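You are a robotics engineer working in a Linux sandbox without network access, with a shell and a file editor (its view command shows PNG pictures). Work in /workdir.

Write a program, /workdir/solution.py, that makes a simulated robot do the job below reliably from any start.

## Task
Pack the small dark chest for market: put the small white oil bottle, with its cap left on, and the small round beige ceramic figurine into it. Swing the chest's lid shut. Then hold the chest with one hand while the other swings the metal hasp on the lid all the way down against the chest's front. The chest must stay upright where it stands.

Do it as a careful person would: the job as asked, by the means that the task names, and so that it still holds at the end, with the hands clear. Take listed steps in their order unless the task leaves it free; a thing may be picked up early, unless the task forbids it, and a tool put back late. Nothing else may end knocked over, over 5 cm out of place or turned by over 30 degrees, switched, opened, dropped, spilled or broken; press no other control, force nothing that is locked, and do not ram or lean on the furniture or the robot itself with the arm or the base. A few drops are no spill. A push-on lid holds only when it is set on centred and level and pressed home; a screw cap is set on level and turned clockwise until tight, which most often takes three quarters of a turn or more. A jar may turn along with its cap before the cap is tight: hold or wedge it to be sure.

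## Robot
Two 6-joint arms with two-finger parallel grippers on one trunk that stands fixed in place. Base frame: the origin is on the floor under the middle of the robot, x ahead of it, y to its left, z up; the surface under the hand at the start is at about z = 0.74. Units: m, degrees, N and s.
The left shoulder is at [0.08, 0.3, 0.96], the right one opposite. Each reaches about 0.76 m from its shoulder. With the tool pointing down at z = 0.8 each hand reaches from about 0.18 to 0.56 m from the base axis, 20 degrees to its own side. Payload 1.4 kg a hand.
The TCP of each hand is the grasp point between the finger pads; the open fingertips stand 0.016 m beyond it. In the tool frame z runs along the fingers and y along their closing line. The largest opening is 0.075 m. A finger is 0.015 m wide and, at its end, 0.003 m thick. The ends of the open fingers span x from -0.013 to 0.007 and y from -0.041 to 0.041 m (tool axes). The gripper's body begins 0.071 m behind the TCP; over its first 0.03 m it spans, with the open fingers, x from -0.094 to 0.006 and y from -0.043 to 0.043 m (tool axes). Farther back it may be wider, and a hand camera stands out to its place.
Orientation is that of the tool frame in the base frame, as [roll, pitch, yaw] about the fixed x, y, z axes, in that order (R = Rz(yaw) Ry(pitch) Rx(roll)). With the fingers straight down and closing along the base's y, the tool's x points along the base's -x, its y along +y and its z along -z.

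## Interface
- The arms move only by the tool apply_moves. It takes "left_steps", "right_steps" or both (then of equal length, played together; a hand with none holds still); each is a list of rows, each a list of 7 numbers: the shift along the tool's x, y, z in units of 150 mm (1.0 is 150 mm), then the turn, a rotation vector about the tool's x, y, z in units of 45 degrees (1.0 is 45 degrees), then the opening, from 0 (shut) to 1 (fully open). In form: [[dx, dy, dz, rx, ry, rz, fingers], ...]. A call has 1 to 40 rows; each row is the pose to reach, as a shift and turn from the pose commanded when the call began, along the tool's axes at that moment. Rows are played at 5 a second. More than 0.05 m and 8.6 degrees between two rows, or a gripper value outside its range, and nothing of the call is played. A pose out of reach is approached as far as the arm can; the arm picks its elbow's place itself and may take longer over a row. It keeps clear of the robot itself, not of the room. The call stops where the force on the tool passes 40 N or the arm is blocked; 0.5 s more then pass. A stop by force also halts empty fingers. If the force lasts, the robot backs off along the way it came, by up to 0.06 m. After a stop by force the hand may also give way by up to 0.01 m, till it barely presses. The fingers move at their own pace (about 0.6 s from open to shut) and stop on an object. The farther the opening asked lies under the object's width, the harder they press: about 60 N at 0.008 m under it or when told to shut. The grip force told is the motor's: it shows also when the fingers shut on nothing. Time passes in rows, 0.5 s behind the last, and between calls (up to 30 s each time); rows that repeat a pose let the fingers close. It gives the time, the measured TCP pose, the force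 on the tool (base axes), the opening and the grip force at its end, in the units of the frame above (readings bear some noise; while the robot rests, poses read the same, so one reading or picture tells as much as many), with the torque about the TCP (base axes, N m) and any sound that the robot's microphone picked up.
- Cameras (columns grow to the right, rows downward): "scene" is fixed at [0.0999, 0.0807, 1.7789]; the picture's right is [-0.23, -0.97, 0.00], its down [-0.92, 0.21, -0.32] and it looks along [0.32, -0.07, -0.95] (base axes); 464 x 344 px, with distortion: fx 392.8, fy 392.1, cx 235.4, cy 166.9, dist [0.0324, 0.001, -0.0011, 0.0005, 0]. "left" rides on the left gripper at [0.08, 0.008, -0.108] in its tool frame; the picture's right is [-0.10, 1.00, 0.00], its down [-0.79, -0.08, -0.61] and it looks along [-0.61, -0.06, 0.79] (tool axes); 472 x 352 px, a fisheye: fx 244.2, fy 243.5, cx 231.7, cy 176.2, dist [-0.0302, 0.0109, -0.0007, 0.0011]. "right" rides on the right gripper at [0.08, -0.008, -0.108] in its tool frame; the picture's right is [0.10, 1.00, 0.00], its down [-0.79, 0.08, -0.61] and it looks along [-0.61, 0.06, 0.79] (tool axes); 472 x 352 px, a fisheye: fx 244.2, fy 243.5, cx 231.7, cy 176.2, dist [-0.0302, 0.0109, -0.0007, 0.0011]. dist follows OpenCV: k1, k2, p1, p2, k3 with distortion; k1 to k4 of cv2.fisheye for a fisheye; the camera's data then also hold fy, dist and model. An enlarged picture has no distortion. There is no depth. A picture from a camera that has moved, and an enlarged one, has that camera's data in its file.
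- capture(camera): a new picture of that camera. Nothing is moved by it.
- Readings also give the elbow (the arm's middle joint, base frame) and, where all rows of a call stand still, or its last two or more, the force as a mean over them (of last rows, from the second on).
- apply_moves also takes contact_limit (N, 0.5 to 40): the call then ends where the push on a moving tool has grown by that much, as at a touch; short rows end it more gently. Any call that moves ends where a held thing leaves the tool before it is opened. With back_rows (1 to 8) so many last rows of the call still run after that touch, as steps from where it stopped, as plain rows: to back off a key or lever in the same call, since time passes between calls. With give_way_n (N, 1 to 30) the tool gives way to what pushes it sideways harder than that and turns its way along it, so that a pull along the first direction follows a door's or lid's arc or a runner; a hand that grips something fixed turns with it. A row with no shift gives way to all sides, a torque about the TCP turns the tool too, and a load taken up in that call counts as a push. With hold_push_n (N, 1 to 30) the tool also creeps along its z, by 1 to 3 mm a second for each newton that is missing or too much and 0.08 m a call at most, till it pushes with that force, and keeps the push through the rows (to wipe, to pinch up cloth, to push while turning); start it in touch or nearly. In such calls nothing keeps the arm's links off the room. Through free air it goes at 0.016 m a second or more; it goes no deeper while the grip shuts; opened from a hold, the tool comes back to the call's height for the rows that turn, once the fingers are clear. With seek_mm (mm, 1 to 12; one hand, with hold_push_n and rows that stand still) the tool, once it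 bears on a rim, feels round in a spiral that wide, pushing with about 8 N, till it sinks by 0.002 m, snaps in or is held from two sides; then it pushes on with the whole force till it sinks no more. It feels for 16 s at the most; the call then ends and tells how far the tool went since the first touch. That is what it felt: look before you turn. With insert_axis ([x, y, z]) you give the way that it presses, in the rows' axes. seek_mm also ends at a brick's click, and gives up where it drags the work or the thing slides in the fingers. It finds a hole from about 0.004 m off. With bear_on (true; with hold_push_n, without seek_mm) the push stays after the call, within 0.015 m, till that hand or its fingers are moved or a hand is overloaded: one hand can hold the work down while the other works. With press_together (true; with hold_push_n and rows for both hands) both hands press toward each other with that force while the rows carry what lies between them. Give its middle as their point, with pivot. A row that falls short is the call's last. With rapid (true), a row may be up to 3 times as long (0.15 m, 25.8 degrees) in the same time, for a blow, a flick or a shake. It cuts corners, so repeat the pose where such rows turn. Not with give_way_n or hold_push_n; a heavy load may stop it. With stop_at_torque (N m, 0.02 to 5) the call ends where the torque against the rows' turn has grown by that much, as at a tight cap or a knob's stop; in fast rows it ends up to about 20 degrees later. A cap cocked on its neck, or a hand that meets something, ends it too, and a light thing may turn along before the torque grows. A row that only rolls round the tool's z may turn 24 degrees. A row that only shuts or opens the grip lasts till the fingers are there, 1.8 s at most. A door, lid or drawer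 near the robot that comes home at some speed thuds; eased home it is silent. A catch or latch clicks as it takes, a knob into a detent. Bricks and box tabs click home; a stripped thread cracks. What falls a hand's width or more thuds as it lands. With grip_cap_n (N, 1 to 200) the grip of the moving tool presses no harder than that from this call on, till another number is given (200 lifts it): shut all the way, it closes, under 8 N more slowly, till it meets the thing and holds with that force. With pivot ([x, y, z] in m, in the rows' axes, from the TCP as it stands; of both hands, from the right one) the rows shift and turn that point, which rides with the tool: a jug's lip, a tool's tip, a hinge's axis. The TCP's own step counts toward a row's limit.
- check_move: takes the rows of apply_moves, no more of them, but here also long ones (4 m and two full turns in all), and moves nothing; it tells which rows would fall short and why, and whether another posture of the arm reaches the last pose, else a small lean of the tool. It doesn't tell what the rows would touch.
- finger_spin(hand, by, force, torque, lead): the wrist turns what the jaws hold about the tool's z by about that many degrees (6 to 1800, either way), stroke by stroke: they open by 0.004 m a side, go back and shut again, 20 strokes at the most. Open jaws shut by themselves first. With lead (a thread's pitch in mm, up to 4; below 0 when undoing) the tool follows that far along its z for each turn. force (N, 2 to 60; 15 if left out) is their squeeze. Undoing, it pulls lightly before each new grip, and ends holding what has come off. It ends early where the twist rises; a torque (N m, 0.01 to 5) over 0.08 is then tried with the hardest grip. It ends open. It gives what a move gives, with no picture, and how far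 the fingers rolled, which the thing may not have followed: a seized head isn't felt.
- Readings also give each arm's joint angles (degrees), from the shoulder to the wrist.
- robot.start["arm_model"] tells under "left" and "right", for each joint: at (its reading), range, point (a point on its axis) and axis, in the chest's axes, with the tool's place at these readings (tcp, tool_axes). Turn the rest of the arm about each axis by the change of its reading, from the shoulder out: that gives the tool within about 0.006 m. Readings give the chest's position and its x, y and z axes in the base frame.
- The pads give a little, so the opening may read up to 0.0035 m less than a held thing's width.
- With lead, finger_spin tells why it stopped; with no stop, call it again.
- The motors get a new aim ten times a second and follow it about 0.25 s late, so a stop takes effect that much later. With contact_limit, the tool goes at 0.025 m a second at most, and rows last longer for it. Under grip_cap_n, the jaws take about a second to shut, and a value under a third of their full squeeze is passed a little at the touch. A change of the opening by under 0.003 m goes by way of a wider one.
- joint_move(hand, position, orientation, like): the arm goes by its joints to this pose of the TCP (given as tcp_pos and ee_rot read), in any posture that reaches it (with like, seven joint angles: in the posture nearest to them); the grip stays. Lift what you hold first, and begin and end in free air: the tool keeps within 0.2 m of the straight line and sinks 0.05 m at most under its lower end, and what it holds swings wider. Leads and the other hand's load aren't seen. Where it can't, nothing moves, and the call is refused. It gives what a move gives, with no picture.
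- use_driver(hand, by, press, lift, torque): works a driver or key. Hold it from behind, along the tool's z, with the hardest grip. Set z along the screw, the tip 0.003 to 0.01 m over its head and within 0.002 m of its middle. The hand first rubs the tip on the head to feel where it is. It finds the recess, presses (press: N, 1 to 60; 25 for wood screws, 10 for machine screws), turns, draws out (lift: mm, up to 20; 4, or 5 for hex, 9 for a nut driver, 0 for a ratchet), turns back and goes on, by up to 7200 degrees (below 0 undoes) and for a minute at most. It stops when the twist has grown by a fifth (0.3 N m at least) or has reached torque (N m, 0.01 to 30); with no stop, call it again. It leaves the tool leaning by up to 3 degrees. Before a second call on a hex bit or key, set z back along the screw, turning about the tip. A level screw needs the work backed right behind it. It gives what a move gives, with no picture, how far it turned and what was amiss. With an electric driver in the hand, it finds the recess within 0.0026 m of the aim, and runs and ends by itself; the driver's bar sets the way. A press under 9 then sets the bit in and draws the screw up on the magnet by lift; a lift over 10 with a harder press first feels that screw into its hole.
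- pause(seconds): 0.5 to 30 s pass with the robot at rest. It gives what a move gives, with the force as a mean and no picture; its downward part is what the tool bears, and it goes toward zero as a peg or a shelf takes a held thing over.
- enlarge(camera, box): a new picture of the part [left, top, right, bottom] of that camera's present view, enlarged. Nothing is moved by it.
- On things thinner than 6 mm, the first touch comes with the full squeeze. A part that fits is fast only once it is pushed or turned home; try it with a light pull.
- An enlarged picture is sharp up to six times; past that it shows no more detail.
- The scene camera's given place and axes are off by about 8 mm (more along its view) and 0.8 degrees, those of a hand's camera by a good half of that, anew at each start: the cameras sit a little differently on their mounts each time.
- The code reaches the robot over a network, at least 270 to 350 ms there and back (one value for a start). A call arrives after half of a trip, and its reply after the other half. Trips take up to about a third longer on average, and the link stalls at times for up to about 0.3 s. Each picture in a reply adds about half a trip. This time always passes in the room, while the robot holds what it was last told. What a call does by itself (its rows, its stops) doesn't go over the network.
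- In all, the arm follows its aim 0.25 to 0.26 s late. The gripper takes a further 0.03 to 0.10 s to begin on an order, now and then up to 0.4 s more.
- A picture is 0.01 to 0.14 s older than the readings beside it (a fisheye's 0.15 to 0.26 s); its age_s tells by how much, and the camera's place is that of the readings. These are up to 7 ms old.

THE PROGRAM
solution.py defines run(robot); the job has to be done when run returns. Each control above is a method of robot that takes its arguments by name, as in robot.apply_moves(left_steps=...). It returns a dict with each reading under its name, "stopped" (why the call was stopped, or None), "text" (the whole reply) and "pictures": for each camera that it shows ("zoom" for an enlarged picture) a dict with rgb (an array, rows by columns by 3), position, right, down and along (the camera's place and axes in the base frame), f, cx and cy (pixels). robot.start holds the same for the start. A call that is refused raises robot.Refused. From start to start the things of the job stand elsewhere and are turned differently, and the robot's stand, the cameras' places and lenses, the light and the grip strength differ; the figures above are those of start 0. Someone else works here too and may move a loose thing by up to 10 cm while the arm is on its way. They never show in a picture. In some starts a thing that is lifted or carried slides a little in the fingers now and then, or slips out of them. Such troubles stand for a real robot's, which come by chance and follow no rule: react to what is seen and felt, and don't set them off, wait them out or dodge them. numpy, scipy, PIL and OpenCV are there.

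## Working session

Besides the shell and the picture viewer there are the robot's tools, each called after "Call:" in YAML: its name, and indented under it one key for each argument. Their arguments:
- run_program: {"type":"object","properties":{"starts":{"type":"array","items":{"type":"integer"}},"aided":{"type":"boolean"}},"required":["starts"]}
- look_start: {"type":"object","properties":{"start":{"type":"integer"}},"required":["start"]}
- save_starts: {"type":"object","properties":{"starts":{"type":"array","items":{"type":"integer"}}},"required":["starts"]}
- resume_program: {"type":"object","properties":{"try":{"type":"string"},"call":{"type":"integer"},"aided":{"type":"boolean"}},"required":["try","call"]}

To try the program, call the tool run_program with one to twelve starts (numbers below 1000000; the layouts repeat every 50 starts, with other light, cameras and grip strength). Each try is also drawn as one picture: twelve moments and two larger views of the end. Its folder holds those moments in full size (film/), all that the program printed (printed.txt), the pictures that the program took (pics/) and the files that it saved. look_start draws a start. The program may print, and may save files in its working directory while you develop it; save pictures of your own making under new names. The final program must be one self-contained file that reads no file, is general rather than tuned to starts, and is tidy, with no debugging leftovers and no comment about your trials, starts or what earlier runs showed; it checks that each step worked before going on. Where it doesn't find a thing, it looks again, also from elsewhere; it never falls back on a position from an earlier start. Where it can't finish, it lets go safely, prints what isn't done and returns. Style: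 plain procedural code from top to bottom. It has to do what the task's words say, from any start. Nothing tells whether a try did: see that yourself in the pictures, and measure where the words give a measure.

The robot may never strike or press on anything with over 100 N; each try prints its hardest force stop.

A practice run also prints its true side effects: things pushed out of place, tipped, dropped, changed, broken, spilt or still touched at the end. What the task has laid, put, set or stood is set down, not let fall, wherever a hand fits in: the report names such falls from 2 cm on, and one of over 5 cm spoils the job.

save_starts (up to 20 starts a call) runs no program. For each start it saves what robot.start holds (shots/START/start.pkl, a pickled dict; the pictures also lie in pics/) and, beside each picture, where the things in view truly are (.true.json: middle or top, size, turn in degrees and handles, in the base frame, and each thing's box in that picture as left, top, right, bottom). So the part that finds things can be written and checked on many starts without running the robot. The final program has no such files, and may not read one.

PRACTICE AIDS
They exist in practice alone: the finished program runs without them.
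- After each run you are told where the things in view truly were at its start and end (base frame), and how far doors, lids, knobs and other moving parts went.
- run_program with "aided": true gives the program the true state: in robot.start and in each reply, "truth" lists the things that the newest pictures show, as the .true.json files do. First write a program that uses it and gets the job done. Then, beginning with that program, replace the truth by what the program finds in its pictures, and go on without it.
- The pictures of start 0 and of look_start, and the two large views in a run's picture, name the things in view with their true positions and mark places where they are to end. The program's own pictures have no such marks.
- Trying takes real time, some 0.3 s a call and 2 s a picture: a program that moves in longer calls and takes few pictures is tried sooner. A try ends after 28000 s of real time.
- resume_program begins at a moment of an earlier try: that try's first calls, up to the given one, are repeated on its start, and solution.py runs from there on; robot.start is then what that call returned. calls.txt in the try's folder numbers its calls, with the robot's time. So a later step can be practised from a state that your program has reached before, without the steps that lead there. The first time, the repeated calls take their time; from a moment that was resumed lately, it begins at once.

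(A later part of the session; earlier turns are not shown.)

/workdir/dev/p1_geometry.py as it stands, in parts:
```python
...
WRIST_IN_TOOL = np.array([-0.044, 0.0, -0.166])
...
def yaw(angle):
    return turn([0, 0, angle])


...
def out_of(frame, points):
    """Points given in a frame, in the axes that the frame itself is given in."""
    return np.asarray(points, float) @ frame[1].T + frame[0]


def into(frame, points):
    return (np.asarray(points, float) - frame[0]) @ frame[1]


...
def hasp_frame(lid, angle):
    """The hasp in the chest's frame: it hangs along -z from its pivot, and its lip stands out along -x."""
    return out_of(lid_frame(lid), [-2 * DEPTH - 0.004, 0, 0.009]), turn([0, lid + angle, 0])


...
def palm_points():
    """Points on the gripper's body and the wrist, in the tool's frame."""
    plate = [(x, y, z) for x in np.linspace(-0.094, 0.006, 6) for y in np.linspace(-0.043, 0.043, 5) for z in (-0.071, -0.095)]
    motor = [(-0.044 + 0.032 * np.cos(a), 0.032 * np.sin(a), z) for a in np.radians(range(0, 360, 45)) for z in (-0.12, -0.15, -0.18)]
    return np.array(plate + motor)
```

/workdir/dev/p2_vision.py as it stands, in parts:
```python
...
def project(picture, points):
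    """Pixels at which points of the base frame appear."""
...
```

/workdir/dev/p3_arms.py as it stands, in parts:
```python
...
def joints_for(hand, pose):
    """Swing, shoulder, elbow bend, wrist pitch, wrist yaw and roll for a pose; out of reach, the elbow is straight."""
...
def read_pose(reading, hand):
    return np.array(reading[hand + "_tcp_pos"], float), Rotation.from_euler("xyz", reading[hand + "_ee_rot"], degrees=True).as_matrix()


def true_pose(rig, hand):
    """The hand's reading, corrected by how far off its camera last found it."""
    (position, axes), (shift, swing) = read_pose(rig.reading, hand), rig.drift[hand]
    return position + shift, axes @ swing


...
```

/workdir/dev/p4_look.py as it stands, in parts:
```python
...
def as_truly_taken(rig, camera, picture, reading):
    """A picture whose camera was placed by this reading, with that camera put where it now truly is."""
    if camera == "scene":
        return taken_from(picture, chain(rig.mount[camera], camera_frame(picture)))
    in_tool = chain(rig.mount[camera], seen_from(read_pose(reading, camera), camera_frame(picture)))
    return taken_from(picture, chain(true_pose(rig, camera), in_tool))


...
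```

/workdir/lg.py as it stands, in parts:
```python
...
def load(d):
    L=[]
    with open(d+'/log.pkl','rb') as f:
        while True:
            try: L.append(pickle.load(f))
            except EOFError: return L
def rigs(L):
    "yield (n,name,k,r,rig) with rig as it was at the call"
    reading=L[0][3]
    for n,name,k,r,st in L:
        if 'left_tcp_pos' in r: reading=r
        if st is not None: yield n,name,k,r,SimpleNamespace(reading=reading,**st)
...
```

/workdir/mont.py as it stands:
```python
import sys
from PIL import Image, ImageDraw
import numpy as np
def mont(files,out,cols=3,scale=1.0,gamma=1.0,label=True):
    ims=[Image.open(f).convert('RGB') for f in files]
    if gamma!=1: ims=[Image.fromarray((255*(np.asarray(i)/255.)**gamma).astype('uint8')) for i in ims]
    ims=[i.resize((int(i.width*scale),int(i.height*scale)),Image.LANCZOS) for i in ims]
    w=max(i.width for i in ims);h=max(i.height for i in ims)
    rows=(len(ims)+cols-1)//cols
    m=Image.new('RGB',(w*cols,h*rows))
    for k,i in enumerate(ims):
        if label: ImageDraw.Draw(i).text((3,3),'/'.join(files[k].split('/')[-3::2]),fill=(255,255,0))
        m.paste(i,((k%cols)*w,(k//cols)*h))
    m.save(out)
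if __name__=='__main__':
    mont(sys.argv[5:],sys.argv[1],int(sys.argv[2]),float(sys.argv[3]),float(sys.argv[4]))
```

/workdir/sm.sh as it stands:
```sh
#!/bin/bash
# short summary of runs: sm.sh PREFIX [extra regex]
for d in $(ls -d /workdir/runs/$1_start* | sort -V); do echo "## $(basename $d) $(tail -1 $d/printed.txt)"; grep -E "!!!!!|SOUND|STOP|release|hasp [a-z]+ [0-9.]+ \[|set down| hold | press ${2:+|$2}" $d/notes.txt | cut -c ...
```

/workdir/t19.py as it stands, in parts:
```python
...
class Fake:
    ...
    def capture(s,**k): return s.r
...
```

Call:
run_program:
  starts: [7,8,9,10]
  aided: true

```text
start 7: the program ran to its end; ended at 334 s after 134 calls; force stops 0; side effects: none; picture: runs/018_start7/film.png
truly, at the start (base frame, m): cream hen figurine middle [0.448, 0.166, 0.777], turned -45.0 degrees; small dark chest middle [0.442, -0.05, 0.807], turned -90.0 degrees; small oil bottle middle [0.408, -0.22, 0.781], turned -90.0 degrees; chest lid middle [0.526, -0.05, 0.922], turned to 100.0 degrees (shut 0.0, open 100.0); chest hasp middle [0.548, -0.05, 1.0], turned to 120.0 degrees (shut 0.0, open 120.0); lid middle [0.408, -0.22, 0.818], turned -90.0 degrees; marker pen middle [0.606, -0.32, 0.749], turned -82.0 degrees; wire bow middle [0.698, 0.25, 0.75], turned -90.0 degrees; front end fondant slice middle [0.46, 0.685, 0.784], turned -90.0 degrees; second fondant slice middle [0.5, 0.685, 0.784], turned -90.0 degrees; third fondant slice middle [0.54, 0.685, 0.784], turned -90.0 degrees; green plastic board middle [0.54, 0.685, 0.746], turned -90.0 degrees; rear end fondant slice middle [0.58, 0.685, 0.784], turned -90.0 degrees
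truly, at the end (base frame, m): small dark chest middle [0.442, -0.051, 0.807], turned -90.0 degrees; chest lid middle [0.448, -0.051, 0.896], turned to -0.0 degrees (shut 0.0, open 100.0); chest hasp middle [0.393, -0.051, 0.854], turned to -0.0 degrees (shut 0.0, open 120.0); front end fondant slice middle [0.46, 0.685, 0.784], turned -90.0 degrees; second fondant slice middle [0.5, 0.685, 0.784], turned -90.0 degrees; third fondant slice middle [0.54, 0.685, 0.784], turned -90.0 degrees; green plastic board middle [0.54, 0.685, 0.746], turned -90.0 degrees; rear end fondant slice middle [0.58, 0.685, 0.784], turned -90.0 degrees; kitchen scale middle [0.49, -0.785, 0.749], turned -90.0 degrees
truly, parts that move: chest lid turns from 0 (shut) to 100 (open) degrees: 100 at the start, -0 to 100 on the way, -0 at the end; chest hasp turns from 0 (shut) to 120 (open) degrees: 120 at the start, -0 to 120 on the way, -0 at the end; opened carton front flap turns from 0 (shut) to 150 (open) degrees: -0 at the start, -0 to -0 on the way, -0 at the end; opened carton left flap turns from 0 (shut) to 150 (open) degrees: -0 at the start, -0 to -0 on the way, -0 at the end; kitchen scale tare button slides from 0 (shut) to 2 (open) mm: -0 at the start, -0 to -0 on the way, -0 at the end
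Done.

start 8: the program ran to its end; ended at 358 s after 140 calls; force stops 0; side effects: none; picture: runs/018_start8/film.png
truly, at the start (base frame, m): cream hen figurine middle [0.372, 0.395, 0.777], turned -140.0 degrees; small dark chest middle [0.404, 0.137, 0.807], turned -97.0 degrees; small oil bottle middle [0.382, -0.019, 0.781], turned -90.0 degrees; chest lid middle [0.488, 0.127, 0.922], turned to 100.0 degrees (shut 0.0, open 100.0); chest hasp middle [0.509, 0.124, 1.0], turned to 120.0 degrees (shut 0.0, open 120.0); wire bow middle [0.598, 0.35, 0.75], turned -90.0 degrees; lid middle [0.382, -0.019, 0.818], turned -90.0 degrees; marker pen middle [0.58, -0.119, 0.749], turned -82.0 degrees; top wax paper sheet middle [0.664, -0.543, 0.741]; middle wax paper sheet middle [0.663, -0.545, 0.741]; bottom wax paper sheet middle [0.662, -0.547, 0.74]; kitchen scale middle [0.39, -0.685, 0.749], turned -90.0 degrees
truly, at the end (base frame, m): small dark chest middle [0.404, 0.137, 0.807], turned -96.0 degrees; chest lid middle [0.41, 0.136, 0.896], turned to -0.0 degrees (shut 0.0, open 100.0); chest hasp middle [0.354, 0.142, 0.854], turned to -0.0 degrees (shut 0.0, open 120.0); kitchen scale tare button middle [0.314, -0.74, 0.759], slid to -0.0 (shut 0.0, open 0.002); kitchen scale middle [0.39, -0.685, 0.749], turned -90.0 degrees; green plastic board middle [0.44, 0.785, 0.746], turned -90.0 degrees; wire bow middle [0.598, 0.35, 0.75], turned -90.0 degrees
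truly, parts that move: chest lid turns from 0 (shut) to 100 (open) degrees: 100 at the start, -0 to 100 on the way, -0 at the end; chest hasp turns from 0 (shut) to 120 (open) degrees: 120 at the start, -0 to 120 on the way, -0 at the end; kitchen scale tare button slides from 0 (shut) to 2 (open) mm: -0 at the start, -0 to -0 on the way, -0 at the end; opened carton left flap turns from 0 (shut) to 150 (open) degrees: -0 at the start, -0 to -0 on the way, -0 at the end; opened carton front flap turns from 0 (shut) to 150 (open) degrees: -0 at the start, -0 to -0 on the way, -0 at the end; taped carton front flap turns from 0 (shut) to 150 (open) degrees: -0 at the start, -0 to -0 on the way, -0 at the end
Done.

start 9: the program ran to its end; ended at 332 s after 130 calls; force stops 0; side effects: none; picture: runs/018_start9/film.png
truly, at the start (base frame, m): cream hen figurine middle [0.456, 0.239, 0.777], turned -89.0 degrees; small dark chest middle [0.473, 0.006, 0.807], turned -101.0 degrees; small oil bottle middle [0.463, -0.12, 0.781], turned -90.0 degrees; chest lid middle [0.556, -0.01, 0.922], turned to 100.0 degrees (shut 0.0, open 100.0); chest hasp middle [0.577, -0.015, 1.0], turned to 120.0 degrees (shut 0.0, open 120.0); lid middle [0.463, -0.12, 0.818], turned -90.0 degrees; wire bow middle [0.598, 0.35, 0.75], turned -90.0 degrees; marker pen middle [0.661, -0.22, 0.749], turned -82.0 degrees; top wax paper sheet middle [0.664, -0.543, 0.741]; middle wax paper sheet middle [0.663, -0.545, 0.741]; bottom wax paper sheet middle [0.662, -0.547, 0.74]; kitchen scale middle [0.39, -0.685, 0.749], turned -90.0 degrees
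truly, at the end (base frame, m): small dark chest middle [0.474, 0.005, 0.807], turned -101.0 degrees; chest lid middle [0.48, 0.004, 0.896], turned to -0.0 degrees (shut 0.0, open 100.0); chest hasp middle [0.425, 0.014, 0.854], turned to -0.0 degrees (shut 0.0, open 120.0); kitchen scale middle [0.39, -0.685, 0.749], turned -90.0 degrees; kitchen scale tare button middle [0.314, -0.74, 0.759], slid to -0.0 (shut 0.0, open 0.002); green plastic board middle [0.44, 0.785, 0.746], turned -90.0 degrees; wire bow middle [0.598, 0.35, 0.75], turned -90.0 degrees
truly, parts that move: chest lid turns from 0 (shut) to 100 (open) degrees: 100 at the start, -0 to 100 on the way, -0 at the end; chest hasp turns from 0 (shut) to 120 (open) degrees: 120 at the start, -0 to 120 on the way, -0 at the end; opened carton front flap turns from 0 (shut) to 150 (open) degrees: -0 at the start, -0 to -0 on the way, -0 at the end; opened carton left flap turns from 0 (shut) to 150 (open) degrees: -0 at the start, -0 to -0 on the way, -0 at the end; opened carton right flap turns from 0 (shut) to 150 (open) degrees: -0 at the start, -0 to -0 on the way, -0 at the end; kitchen scale tare button slides from 0 (shut) to 2 (open) mm: -0 at the start, -0 to -0 on the way, -0 at the end
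Done.

start 10: the program ran to its end; ended at 385 s after 152 calls; force stops 0; side effects: none; picture: runs/018_start10/film.png
truly, at the start (base frame, m): cream hen figurine middle [0.394, 0.194, 0.777], turned -7.0 degrees; small dark chest middle [0.505, 0.045, 0.807], turned -78.0 degrees; small oil bottle middle [0.482, -0.083, 0.781], turned -90.0 degrees; chest lid middle [0.588, 0.062, 0.922], turned to 100.0 degrees (shut 0.0, open 100.0); chest hasp middle [0.609, 0.066, 1.0], turned to 120.0 degrees (shut 0.0, open 120.0); lid middle [0.482, -0.083, 0.818], turned -90.0 degrees; wire bow middle [0.698, 0.25, 0.75], turned -90.0 degrees; marker pen middle [0.68, -0.183, 0.749], turned -82.0 degrees; front end fondant slice middle [0.46, 0.685, 0.784], turned -90.0 degrees; second fondant slice middle [0.5, 0.685, 0.784], turned -90.0 degrees; third fondant slice middle [0.54, 0.685, 0.784], turned -90.0 degrees; green plastic board middle [0.54, 0.685, 0.746], turned -90.0 degrees; rear end fondant slice middle [0.58, 0.685, 0.784], turned -90.0 degrees
truly, at the end (base frame, m): small dark chest middle [0.505, 0.046, 0.807], turned -79.0 degrees; chest lid middle [0.511, 0.047, 0.896], turned to -0.0 degrees (shut 0.0, open 100.0); chest hasp middle [0.457, 0.036, 0.854], turned to -0.0 degrees (shut 0.0, open 120.0); front end fondant slice middle [0.46, 0.685, 0.784], turned -90.0 degrees; second fondant slice middle [0.5, 0.685, 0.784], turned -90.0 degrees; third fondant slice middle [0.54, 0.685, 0.784], turned -90.0 degrees; kitchen scale middle [0.49, -0.785, 0.749], turned -90.0 degrees; green plastic board middle [0.54, 0.685, 0.746], turned -90.0 degrees
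truly, parts that move: chest lid turns from 0 (shut) to 100 (open) degrees: 100 at the start, -0 to 100 on the way, -0 at the end; chest hasp turns from 0 (shut) to 120 (open) degrees: 120 at the start, -0 to 120 on the way, -0 at the end; taped carton front flap turns from 0 (shut) to 150 (open) degrees: -0 at the start, -0 to -0 on the way, -0 at the end
Done.
```

```bash
cd /workdir; ./sm.sh 018; python3 mont.py /tmp/m.png 4 0.75 1 $(for s in 7 8 9 10; do n=$(grep -aE "hasp (left|right)" runs/018_start$s/notes.txt | cut -d' ' -f1); printf "runs/018_start$s/v%03d.jpg " $n; done) $(for s in 7 8 9 10; do n=$(grep -aE "hasp (left|right)" runs/018_start$s/notes.txt | cut -d' ' -f1); printf "runs/018_start$s/v%03d.jpg " $((n-1)); done)
```

```text
## 018_start7 Done.
20 t52 release [0.0 -31.0 7.0] 90 24.6
64 t167 release [7.4 19.8 25.3] 4.51 37.5
103 t258 SOUND heard: thud
120 t299 hold [3.7 0.5 14.7]
126 t313 press [-6.4 -0.9 -1.2]
129 t315 hasp left 0 [5.9 5.6 5.3 4.8 4.0 3.7 3.3 3.1 2.4 2.4 1.8 1.8] 1.52
134 t332 hasp scene 0 [7.6 7.6 7.6 5.2 5.1 5.2 5.2 5.0 4.6 4.9 5.1 5.2] 5.81
0:[448.0 -50.0] yaw 0.0;103:[449.0 -51.0] yaw 0.0;130:[448.0 -51.0] yaw 0.0;

## 018_start8 Done.
23 t63 release [0.0 -35.0 7.0] -99.2 25.2
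71 t184 release [2.0 19.8 12.1] -92.4 17.8
125 t320 hold [0.743 -0.553 0.802]
132 t335 press [-6.0 0.7 -0.9]
135 t337 hasp right 0 [6.7 6.7 6.3 5.9 4.9 4.5 4.4 4.6 4.0 2.2 2.2 1.9] 1.96
140 t356 hasp scene 0 [5.9 5.5 3.3 2.9 2.7 2.5 2.1 2.0 1.9 1.7 1.5 1.5] 1.29
0:[410.0 136.3] yaw -7.0;34:[411.0 136.3] yaw -7.0 tilt 1;35:[412.0 136.3] yaw -7.0 tilt 1;37:[414.0 135.3] yaw -7.0 tilt 3;40:[413.0 135.3] yaw -7.0 tilt 3;42:[414.0 135.4] yaw -6.0 tilt 3;43:[410.0 136.4] yaw -6.0;82:[412.0 136.4] yaw -6.0 tilt 2;83:[413.0 135.4] yaw -6.0 tilt 2;85:[417.0 135.4] yaw -6.0 tilt 6;86:[418.0 135.4

## 018_start9 Done.
20 t53 release [0.0 -37.0 10.0] 81.3 26.9
65 t170 release [3.4 12.0 17.2] -8.92 34.9
117 t298 hold [4.5 0.1 16.9]
122 t312 press [-5.8 0.9 -1.6]
125 t313 hasp left 0 [5.3 5.2 4.9 4.4 4.0 3.7 3.2 3.0 2.8 2.6 2.5 2.1] 2.06
130 t330 hasp scene 1.5 [6.1 7.6 7.6 7.1 4.5 4.0 3.6 3.3 3.1 2.7 2.3 2.1] 4
0:[478.9 4.9] yaw -11.0;34:[479.9 4.9] yaw -11.0;102:[479.9 3.9] yaw -11.0 fig [2.9 11.9 44.0] tilt 0 lid -0.0;

## 018_start10 Done.
20 t54 release [12.0 -31.0 19.9] -8.83 43.1
61 t162 release [-2.0 16.0 19.0] 11.6 29.7
124 t310 SOUND heard: thud
139 t350 hold [3.8 0.4 13.2]
144 t363 press [-5.4 -0.0 -1.0]
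147 t365 hasp right 0 [3.0 2.9 2.9 2.7 2.7 2.3 2.4 2.1 1.6 1.1 0.7 0.6] 0.589
152 t383 hasp scene 0 [7.6 7.6 7.5 7.1 4.1 4.0 3.5 3.3 3.0 2.7 2.5 2.2] 4.02
0:[510.9 46.2] yaw 12.0;34:[510.9 46.1] yaw 11.0;78:[510.9 46.2] yaw 12.0;124:[511.9 47.1] yaw 11.0;138:[510.9 47.1] yaw 11.0;
```

View /tmp/m.png

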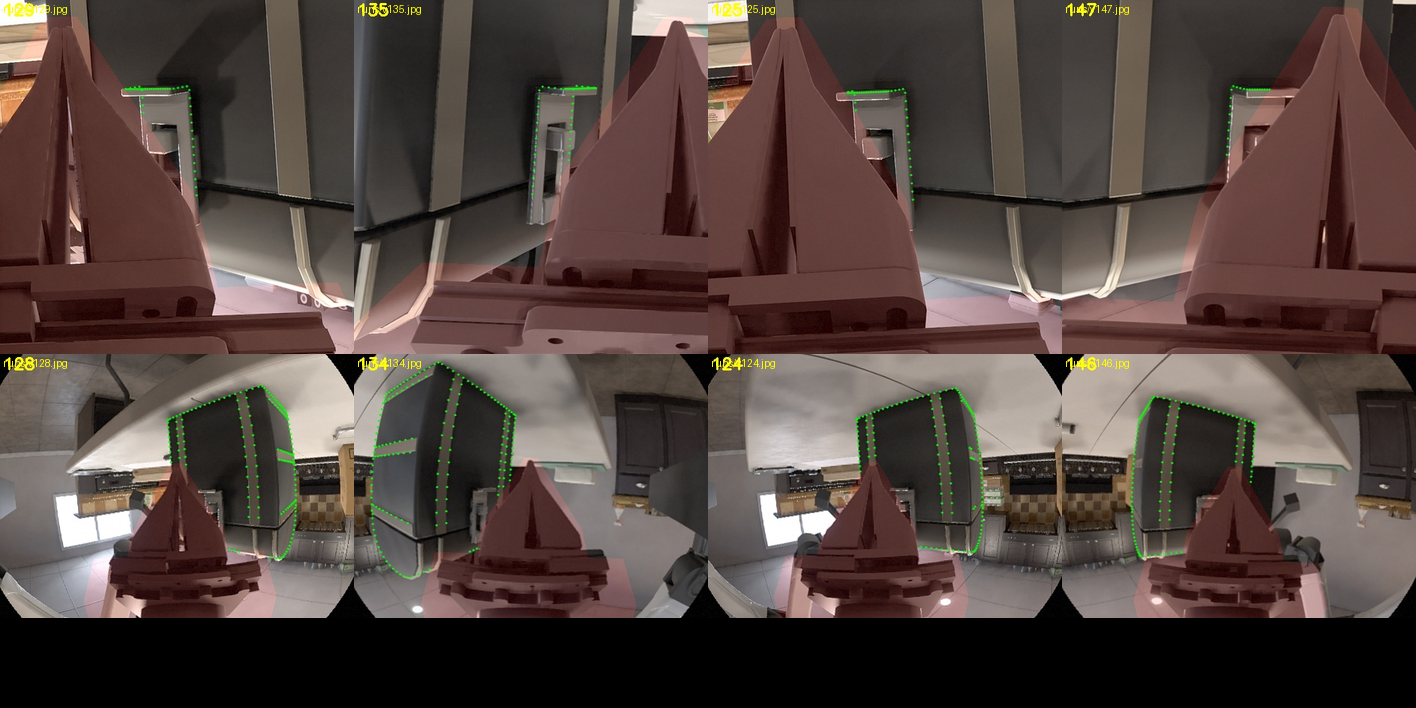

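```bash
cd /workdir; awk '$1>=20 && $1<=44 || $1>=68 && $1<=92 || $1>=113 && $1<=136' runs/018_start8/notes.txt | grep -av " lids " | cut -c1-150 | sed 's/ 740.0//;s/ tilt 0//g;s/  */ /g'; python3 lg.py runs/018_start8 26 43;python3 lg.py runs/018_start8 115 126
```

```text
20 t55 sight bottle left ([380.7 -15.0 764.4] [0.016 -0.031 0.999]) 0.843 59 
20 t55 held [-0.588 0.318 0.263] [-0.435 -0.013 -0.900] 0.0226
21 t63 TRUTH bottle [-4.5 -37.1 210.0] tilt 5
22 t63 sight chest left [0.3 -7.1 3.2] [-0.2 4.7 -0.4] 0.719 64
23 t63 TRUTH bottle [-4.5 -37.1 211.0] tilt 5
23 t63 sight bottle left ([401.5 100.7 908.9] [0.082 0.009 0.997]) 0.859 61 
23 t63 held [0.672 0.070 -1.039] [-0.426 -0.019 -0.905] 0.0226
23 t63 release [0.0 -35.0 7.0] -99.2 25.2
24 t68 TRUTH bottle [-1.4 -29.7 186.0] tilt 1
25 t69 TRUTH bottle [-2.3 -29.8 190.0] tilt 1
25 t69 go left [-1.764 0.692 -0.722] 0.427 1
26 t69 sight chest left [-1.384 1.760 -1.277] [-0.826 -0.262 0.095] 0.701 68
27 t73 TRUTH bottle [-0.4 -29.5 119.0]
27 t73 go left [-1.448 0.852 -0.599] 0.182 0
28 t73 sight chest left [0.4 2.8 2.0] [-0.469 -0.827 0.369] 0.613 55.2
29 t76 TRUTH bottle [-1.0 -32.6 74.0] tilt 1
30 t78 TRUTH bottle [-0.1 -31.5 73.0] tilt 1
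31 t79 TRUTH bottle [-2.1 -31.8 74.0] tilt 1
32 t80 TRUTH bottle [0.3 -34.5 78.0] tilt 1
32 t80 go left [0.938 -0.830 1.118] 0.336 2
33 t80 sight chest left [-0.603 0.803 0.250] [0.435 -0.560 -0.487] 0.488 35.1
34 t83 TRUTH chest [411.0 136.3] yaw -7.0 tilt 1 bottle [3.6 -37.1 63.0] tilt 1 fig [-70.2 252.1 37.0]
35 t84 TRUTH chest [412.0 136.3] yaw -7.0 tilt 1 bottle [-0.5 -36.6 59.0] tilt 1 fig [-71.2 251.9 37.0]
35 t84 go left [0.536 -0.727 -0.033] 0.28 1
36 t84 TRUTH bottle [-1.6 -35.7 59.0] tilt 1
36 t84 sight chest left [-1.456 -1.507 0.218] [-0.0 2.3 -1.7] 0.403 25
37 t87 TRUTH chest [414.0 135.3] yaw -7.0 tilt 3 bottle [0.5 -36.5 51.0] tilt 1 fig [-73.3 252.7 37.0]
40 t91 TRUTH chest [413.0 135.3] yaw -7.0 tilt 3 bottle [1.5 -36.4 51.0] tilt 1 fig [-72.3 252.8 37.0]
40 t91 go left [2.9 -1.6 2.6] 0.978 2
41 t91 sight chest left [2.0 -0.7 0.3] [0.513 0.766 -1.501] 0.5 24.5
42 t95 TRUTH chest [414.0 135.4] yaw -6.0 tilt 3 bottle [1.0 -37.5 51.0] tilt 2 fig [-68.9 253.8 37.0]
43 t98 TRUTH chest [410.0 136.4] yaw -6.0 bottle [3.9 -37.2 48.0] fig [-64.8 253.2 37.0]
44 t98 sight chest left [0.2 -2.4 -0.1] [0.249 0.870 -0.506] 0.749 73.4
68 t175 sight figurine left ([369.0 403.0 766.1] [0.063 0.048 0.997]) 0.737 57.5 
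68 t175 held [3.8 0.9 0.0] [-0.545 0.026 -0.838] 0.0253
69 t184 TRUTH fig [-4.5 14.2 196.0] tilt 3
70 t184 TRUTH fig [-3.5 14.3 196.0] tilt 3
70 t184 sight chest left [-1.6 2.4 -0.5] [3.1 0.1 0.3] 0.742 76.5
71 t184 sight figurine left ([410.1 157.9 901.4] [-0.039 -0.050 0.998]) 0.858 67 
71 t184 held [0.293 0.366 -1.966] [-0.496 0.026 -0.868] 0.0253
71 t184 release [2.0 19.8 12.1] -92.4 17.8
72 t195 TRUTH fig [-1.2 11.6 177.0] tilt 12
73 t197 TRUTH fig [0.8 11.8 175.0] tilt 13
74 t199 TRUTH fig [3.0 10.0 177.0] tilt 12
74 t199 go left [0.089 -0.555 -0.136] 0.255 1
75 t199 sight chest left [2.3 0.8 0.1] [-1.1 3.5 1.2] 0.587 82.7
76 t202 TRUTH fig [0.8 11.8 116.0] tilt 13
76 t202 go left [-0.8 0.6 -2.1] 0.632 0
77 t202 sight chest left [0.736 0.252 1.401] [1.278 -0.190 0.108] 0.578 78
78 t205 TRUTH fig [-2.0 9.5 72.0] tilt 12
79 t206 TRUTH fig [-3.1 10.4 74.0] tilt 13
80 t207 TRUTH fig [2.2 7.9 76.0] tilt 12
80 t207 go left [0.814 -1.903 0.428] 0.523 2
81 t207 sight chest left [0.007 -0.626 -0.964] [0.262 0.334 0.098] 0.388 46.9
82 t210 TRUTH chest [412.0 136.4] yaw -6.0 tilt 2 bottle [4.0 -38.2 50.0] tilt 2 fig [2.3 6.9 61.0] tilt 12
83 t211 TRUTH chest [413.0 135.4] yaw -6.0 tilt 2 bottle [2.9 -37.3 50.0] tilt 2 fig [1.1 8.8 60.0] tilt 12
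83 t211 go left [1.314 -1.703 0.728] 0.715 1
84 t211 sight chest left [-2.9 0.3 -2.4] [-0.4 -2.2 -1.0] 0.481 56.3
85 t214 TRUTH chest [417.0 135.4] yaw -6.0 tilt 6 bottle [2.0 -37.4 53.0] tilt 6 fig [10.6 4.8 56.0] tilt 12
86 t216 TRUTH chest [418.0 135.4] yaw -6.0 tilt 6 bottle [1.0 -37.5 53.0] tilt 6 fig [10.7 3.8 55.0] tilt 12
87 t217 TRUTH chest [417.0 135.4] yaw -6.0 tilt 6 bottle [2.0 -37.4 53.0] tilt 6 fig [11.7 3.9 55.0] tilt 11
88 t219 TRUTH fig [11.7 3.9 55.0] tilt 12
88 t219 go left [11.4 -5.0 4.8] 3.07 2
89 t219 sight chest left [-3.1 -1.5 -1.5] [-0.4 -4.0 -0.1] 0.553 58.1
90 t222 TRUTH chest [417.0 135.3] yaw -7.0 tilt 6 bottle [2.6 -37.2 53.0] tilt 6 fig [12.5 13.4 48.0] tilt 6
91 t226 TRUTH chest [410.0 136.3] yaw -7.0 bottle [4.6 -37.0 48.0] fig [14.6 12.6 44.0]
92 t226 sight chest left [6.0 -1.1 3.8] [0.3 6.6 0.9] 0.646 81.4
113 t292 scene chest [413.2 140.8] -6.39 0.862 0
113 t292 ===== swinging the hasp down
114 t292 scene chest [413.2 140.8] -6.4 0.861 0
114 t292 roles right {'push': 0.003, 'hold': 0.013, 'lower': 0.022, 'swing': 0.018, 'press': 0.026}
116 t300 sight chest left [-2.5 4.5 -0.8] [-4.8 -2.4 -1.6] 0.915 65
118 t304 go left [-1.1 0.1 -2.3] 0.589 1
119 t304 sight chest left [-3.3 -5.2 -15.7] [4.8 2.6 -7.4] 0.476 37.1
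121 t312 sight chest right [1.969 0.411 0.896] [-2.6 0.1 1.0] 0.797 94
122 t314 go right [0.3 -1.3 -2.5] 0.343 0
123 t314 sight chest right [-1.507 1.414 0.278] [0.143 0.110 0.145] 0.769 83
124 t318 go left [0.750 0.458 1.902] 0.238 0
125 t320 hold [0.743 -0.553 0.802]
126 t325 TRUTH hasp 17.0
127 t327 TRUTH hasp 11.9
128 t328 go right [1.837 -0.600 0.295] 0.344 1
129 t328 sight chest right [0.8 -1.8 -3.0] [0.737 -1.007 0.420] 0.653 117
131 t332 go right [0.719 1.322 0.162] 0.132 1
132 t335 TRUTH hasp -0.0
132 t335 press [-6.0 0.7 -0.9]
134 t337 sight chest right [1.932 -1.286 -0.484] [-0.069 -0.026 -0.155] 0.679 118
135 t337 hasp right 0 [6.7 6.7 6.3 5.9 4.9 4.5 4.4 4.6 4.0 2.2 2.2 1.9] 1.96
27 left 9 t 73.0 [ -1.7 -30.2 156.4]  -92/ 25 F [0.0, 0.8, 1.5] o 0.0226 [-25.  23.  81.  66. -25.  69.]
29 left 6 t 76.4 [ -1.6 -31.4 113. ]  -94/ 25 F [-1.1, 1.1, 1.0] o 0.0226 [-25.  28.  85.  59. -24.  69.]
30 left 2 t 77.7 [ -0.5 -28.9 112.7]  -92/ 25 F [4.1, -1.8, -1.6] o 0.0226 [-25.  27.  85.  58. -24.  69.]
31 left 2 t 79.0 [ -1.9 -30.6 114.1]  -93/ 25 F [0.6, 0.4, -2.3] o 0.0226 [-25.  27.  85.  59. -24.  69.]
32 left 2 t 80.3 [  0.9 -31.6 118.1]  -92/ 26 F [0.2, -0.6, -3.3] o 0.0226 [-25.  27.  85.  59. -25.  69.]
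34 left 3 t 83.0 [  3.3 -31.8 102.5]  -90/ 26 F [-1.5, -0.4, 2.0] o 0.0226 [-25.  28.  87.  55. -25.  68.]
35 left 2 t 84.3 [  0.5 -31.6  99. ]  -92/ 25 F [3.2, -1.4, 2.3] o 0.0226 [-25.  29.  87.  55. -25.  68.]
37 left 4 t 87.3 [  3.6 -32.5  90.3]  -91/ 26 F [1.0, -0.7, 4.4] o 0.0226 [-25.  30.  87.  53. -25.  68.]
38 left 2 t 88.6 [  3.5 -32.5  90. ]  -91/ 26 F [2.3, -0.8, 6.0] o 0.0226 [-25.  30.  87.  53. -25.  68.]
39 left 2 t 90.0 [  3.2 -32.5  89.5]  -90/ 26 F [-0.2, -1.8, 6.9] o 0.0226 [-25.  30.  88.  53. -25.  68.]
40 left 2 t 91.2 [  3.  -32.2  89.6]  -90/ 26 F [0.7, -2.3, 6.5] o 0.0226 [-25.  30.  88.  53. -25.  69.]
42 left 6 t 94.9 [  1.3 -31.7  87.6]  -91/ 25 F [-1.7, -0.5, 4.2] o 0.0298 [-25.  30.  88.  53. -25.  69.]
43 left 12 t 98.1 [ -0.5 -29.4 186.4]  -94/ 25 F [-0.1, -0.5, -0.7] o 0.0298 [-25.  24.  73.  75. -25.  69.]
115 left 19 t 299.6 [ 64.3  99.3 191.5]  -70/ 60 F [0.4, -0.4, 1.1] o 0.0747 [  8.  35.  70.  66. -60.  35.]
117 left 5 t 302.3 [ 54.5  34.4 182.9]  -71/ 60 F [4.7, 1.5, -0.2] o 0.0747 [ -2.  29.  80.  50. -53.  18.]
118 left 3 t 303.8 [ 56.2  37.3 186.2]  -70/ 60 F [0.8, -0.1, -2.6] o 0.0747 [ -2.  28.  79.  51. -52.  18.]
120 right 30 t 311.8 [-118.1  -15.5  210.1]   65/ 50 F [1.8, 2.6, 2.2] o 0.0 [63. 18. 87. 26. -3.  1.]
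122 right 3 t 314.2 [-87.6 -14.7 207.9]   65/ 50 F [-0.8, -1.1, 2.1] o 0.0 [59. 19. 87. 22. -1.  1.]
124 left 9 t 317.9 [ 36.   37.8 170.4]  -70/ 60 F [7.3, 0.5, -1.1] o 0.0747 [  0.  19.  97.  30. -54.   7.]
125 left 4 t 319.9 [ 35.1  36.8 154.3]  -70/ 60 F [-0.3, -0.3, 2.6] o 0.0747 [  0.  20. 100.  25. -55.   6.]
126 right 21 t 325.1 [-75.4 -12.1 120.9]   65/ 50 F [-3.0, -3.5, 0.9] o 0.0 [58. 29. 96.  3.  1. -1.]
```

```bash
cd /workdir; cp solution.py /tmp/sol.bak; cat > solution.py <<'E'
import cv2, numpy as np
def run(robot):
    p = robot.capture(camera="scene")["pictures"]["scene"]
    d = np.array([0.42, 0.14, 0.93]) - p["position"]
    u = p["cx"] + p["f"] * (d @ p["right"]) / (d @ p["along"]); v = p["cy"] + p["f"] * (d @ p["down"]) / (d @ p["along"])
    z = robot.enlarge(camera="scene", box=[int(u - 65), int(v - 65), int(u + 65), int(v + 65)])["pictures"]["zoom"]
    cv2.imwrite("z.png", (255 * (z["rgb"][..., ::-1] / 255.) ** .6).astype("uint8"))
E
```

```text
(no output)
```

Call:
resume_program:
  try: "018_start8"
  call: 40

```text
start 8: the program ran to its end; ended at 90 s after 2 calls; force stops 0; side effects: vial/cap is still touched; chest hasp is still touched; picture: runs/019_start8/film.png
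truly, at the start (base frame, m): cream hen figurine middle [0.372, 0.395, 0.777], turned -140.0 degrees; small dark chest middle [0.404, 0.137, 0.807], turned -97.0 degrees; small oil bottle middle [0.382, -0.019, 0.781], turned -90.0 degrees; chest lid middle [0.488, 0.127, 0.922], turned to 100.0 degrees (shut 0.0, open 100.0); chest hasp middle [0.509, 0.124, 1.0], turned to 120.0 degrees (shut 0.0, open 120.0); wire bow middle [0.598, 0.35, 0.75], turned -90.0 degrees; lid middle [0.382, -0.019, 0.818], turned -90.0 degrees; marker pen middle [0.58, -0.119, 0.749], turned -82.0 degrees; top wax paper sheet middle [0.664, -0.543, 0.741]; middle wax paper sheet middle [0.663, -0.545, 0.741]; bottom wax paper sheet middle [0.662, -0.547, 0.74]; kitchen scale middle [0.39, -0.685, 0.749], turned -90.0 degrees
truly, at the end (base frame, m): cream hen figurine middle [0.372, 0.395, 0.777], turned -140.0 degrees; small dark chest middle [0.407, 0.136, 0.81], turned -97.0 degrees; chest lid middle [0.497, 0.126, 0.92], turned to 100.0 degrees (shut 0.0, open 100.0); chest hasp middle [0.522, 0.123, 0.998], turned to 120.0 degrees (shut 0.0, open 120.0); marker pen middle [0.58, -0.119, 0.749], turned -82.0 degrees; wire bow middle [0.598, 0.35, 0.75], turned -90.0 degrees; kitchen scale middle [0.39, -0.685, 0.749], turned -90.0 degrees
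truly, parts that move: chest lid turns from 0 (shut) to 100 (open) degrees: 100 at the start, 100 to 100 on the way, 100 at the end; chest hasp turns from 0 (shut) to 120 (open) degrees: 120 at the start, 120 to 120 on the way, 120 at the end
```

```bash
cd /workdir; ls runs/019_start8 runs/019_start8/film | head -30; python3 mont.py /tmp/m.png 2 1.4 1 runs/019_start8/z.png runs/018_start8/v119.jpg; cp /tmp/sol.bak solution.py
```

```text
runs/019_start8:
calls.txt
film
film.png
pics
printed.txt
solution.py
z.png

runs/019_start8/film:
00_0s.png
01_12s.png
02_20s.png
03_44s.png
04_49s.png
05_54s.png
06_62s.png
07_67s.png
08_74s.png
09_86s.png
10_89s.png
11_90s.png
```

View /tmp/m.png

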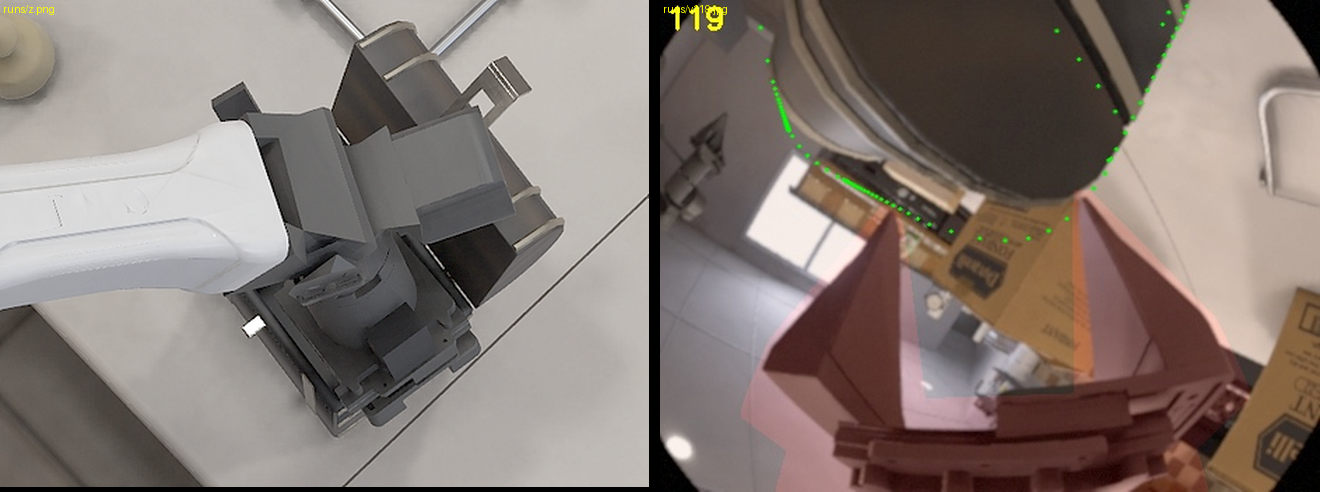

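View /workdir/runs/019_start8/film.png

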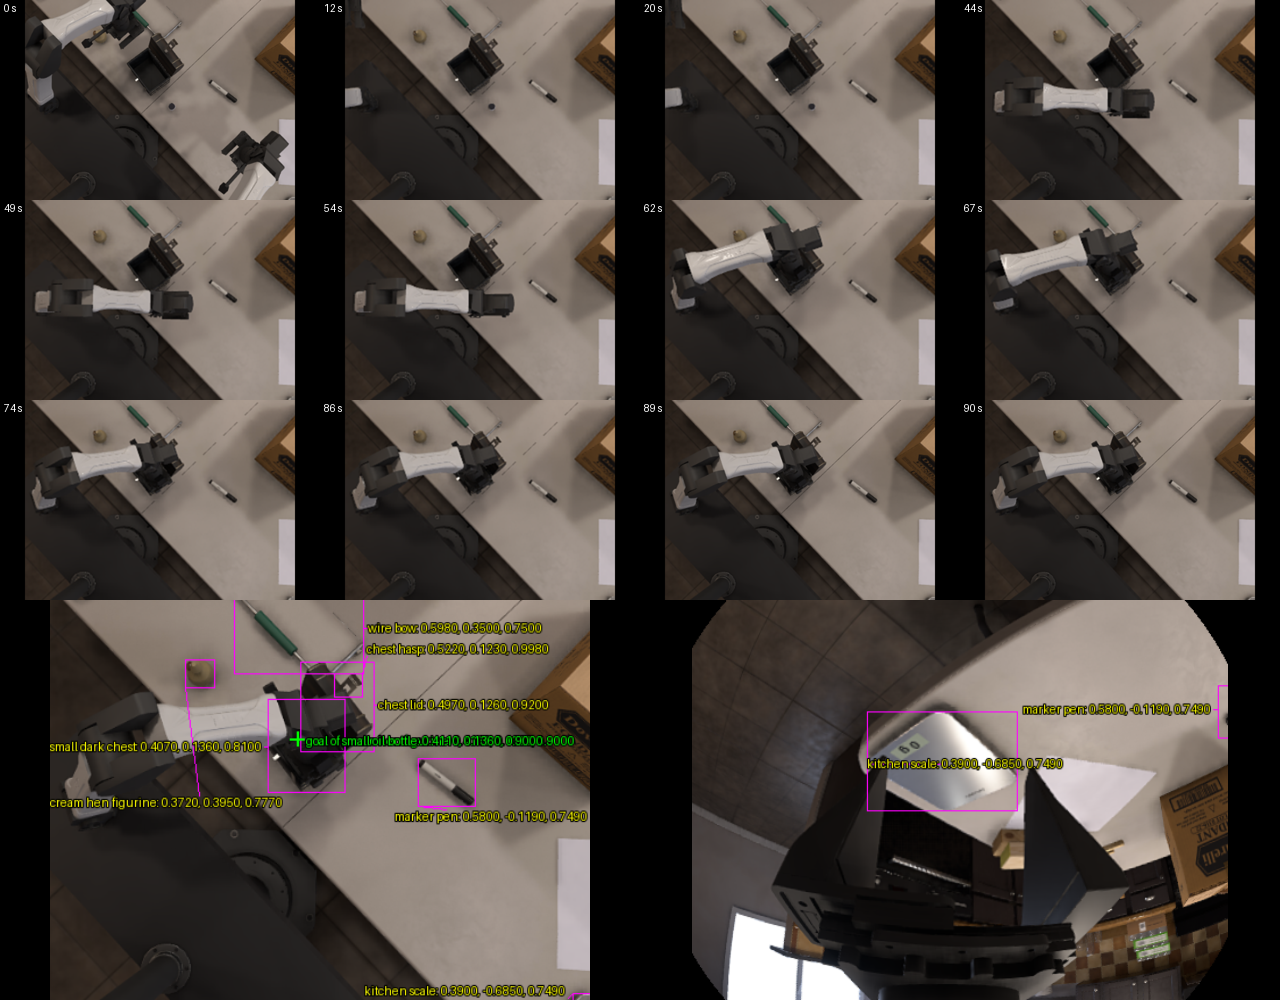

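```bash
cd /workdir; ls runs/019_start8/pics | tail -4; cat > t22.py <<'E'
from lg import *
L=load('runs/018_start8'); R={n:(r,rig) for n,name,k,r,rig in rigs(L)}
f=sorted(glob.glob('runs/019_start8/pics/*zoom*.json'))[-1]; J=json.load(open(f)); print(J)
pic={k:np.array(v) if isinstance(v,list) else v for k,v in J.items()}
im=cv2.imread('runs/019_start8/z.png'); pic['rgb']=im
rig=R[41][1]; pic=as_truly_taken(rig,'scene',pic,None)
T=true_pose(rig,'left'); j=joints_for('left',read_pose(rig.reading,'left')); print(j)
im=cv2.resize(im,None,fx=2,fy=2,interpolation=cv2.INTER_CUBIC)
def dots(P,col):
    for p in project(pic,P): cv2.circle(im,tuple(np.round(p*2).astype(int)),2,col,-1)
blk=np.array([(-d,0.03*np.cos(a),0.03*np.sin(a)) for d in(0.03,0.08) for a in np.radians(range(0,360,15))])@yaw(-j[5]).T+WRIST_IN_TOOL
dots(out_of(T,blk),(0,255,0)); dots(out_of(T,palm_points()),(0,0,255)); dots(out_of(T,[WRIST_IN_TOOL]),(255,255,0))
cv2.imwrite('/tmp/m.png',im)
print((into(rig.chest,out_of(T,blk))*1000).round()[[0,6,12,18,24,30,36,42]])
print(out_of(hasp_frame(100,120),[[0,0,0],[0,0,-.048]]))
E
python3 t22.py
```

```text
053_scene.json
053_scene.png
054_zoom.json
054_zoom.png
{'position': [0.3254, -0.0234, 1.8689], 'right': [0.7224, -0.6915, 0.0], 'down': [-0.6894, -0.7201, -0.0788], 'along': [0.0545, 0.0569, -0.9969], 'f': 1258.4, 'cx': 291.9, 'cy': 318.1, 'age_s': 0.024}
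[-25.05141555  29.71648544  87.75097219  52.56842213 -25.12000076  68.50373149]
[[ 43.  15. 251.]
 [ 31. -23. 236.]
 [ 21. -35. 275.]
 [ 32.   3. 290.]
 [ 89.  -1. 259.]
 [ 78. -40. 244.]
 [ 67. -52. 283.]
 [ 78. -14. 298.]]
[[0.07692268 0.         0.23685717]
 [0.10777649 0.         0.27362731]]
```

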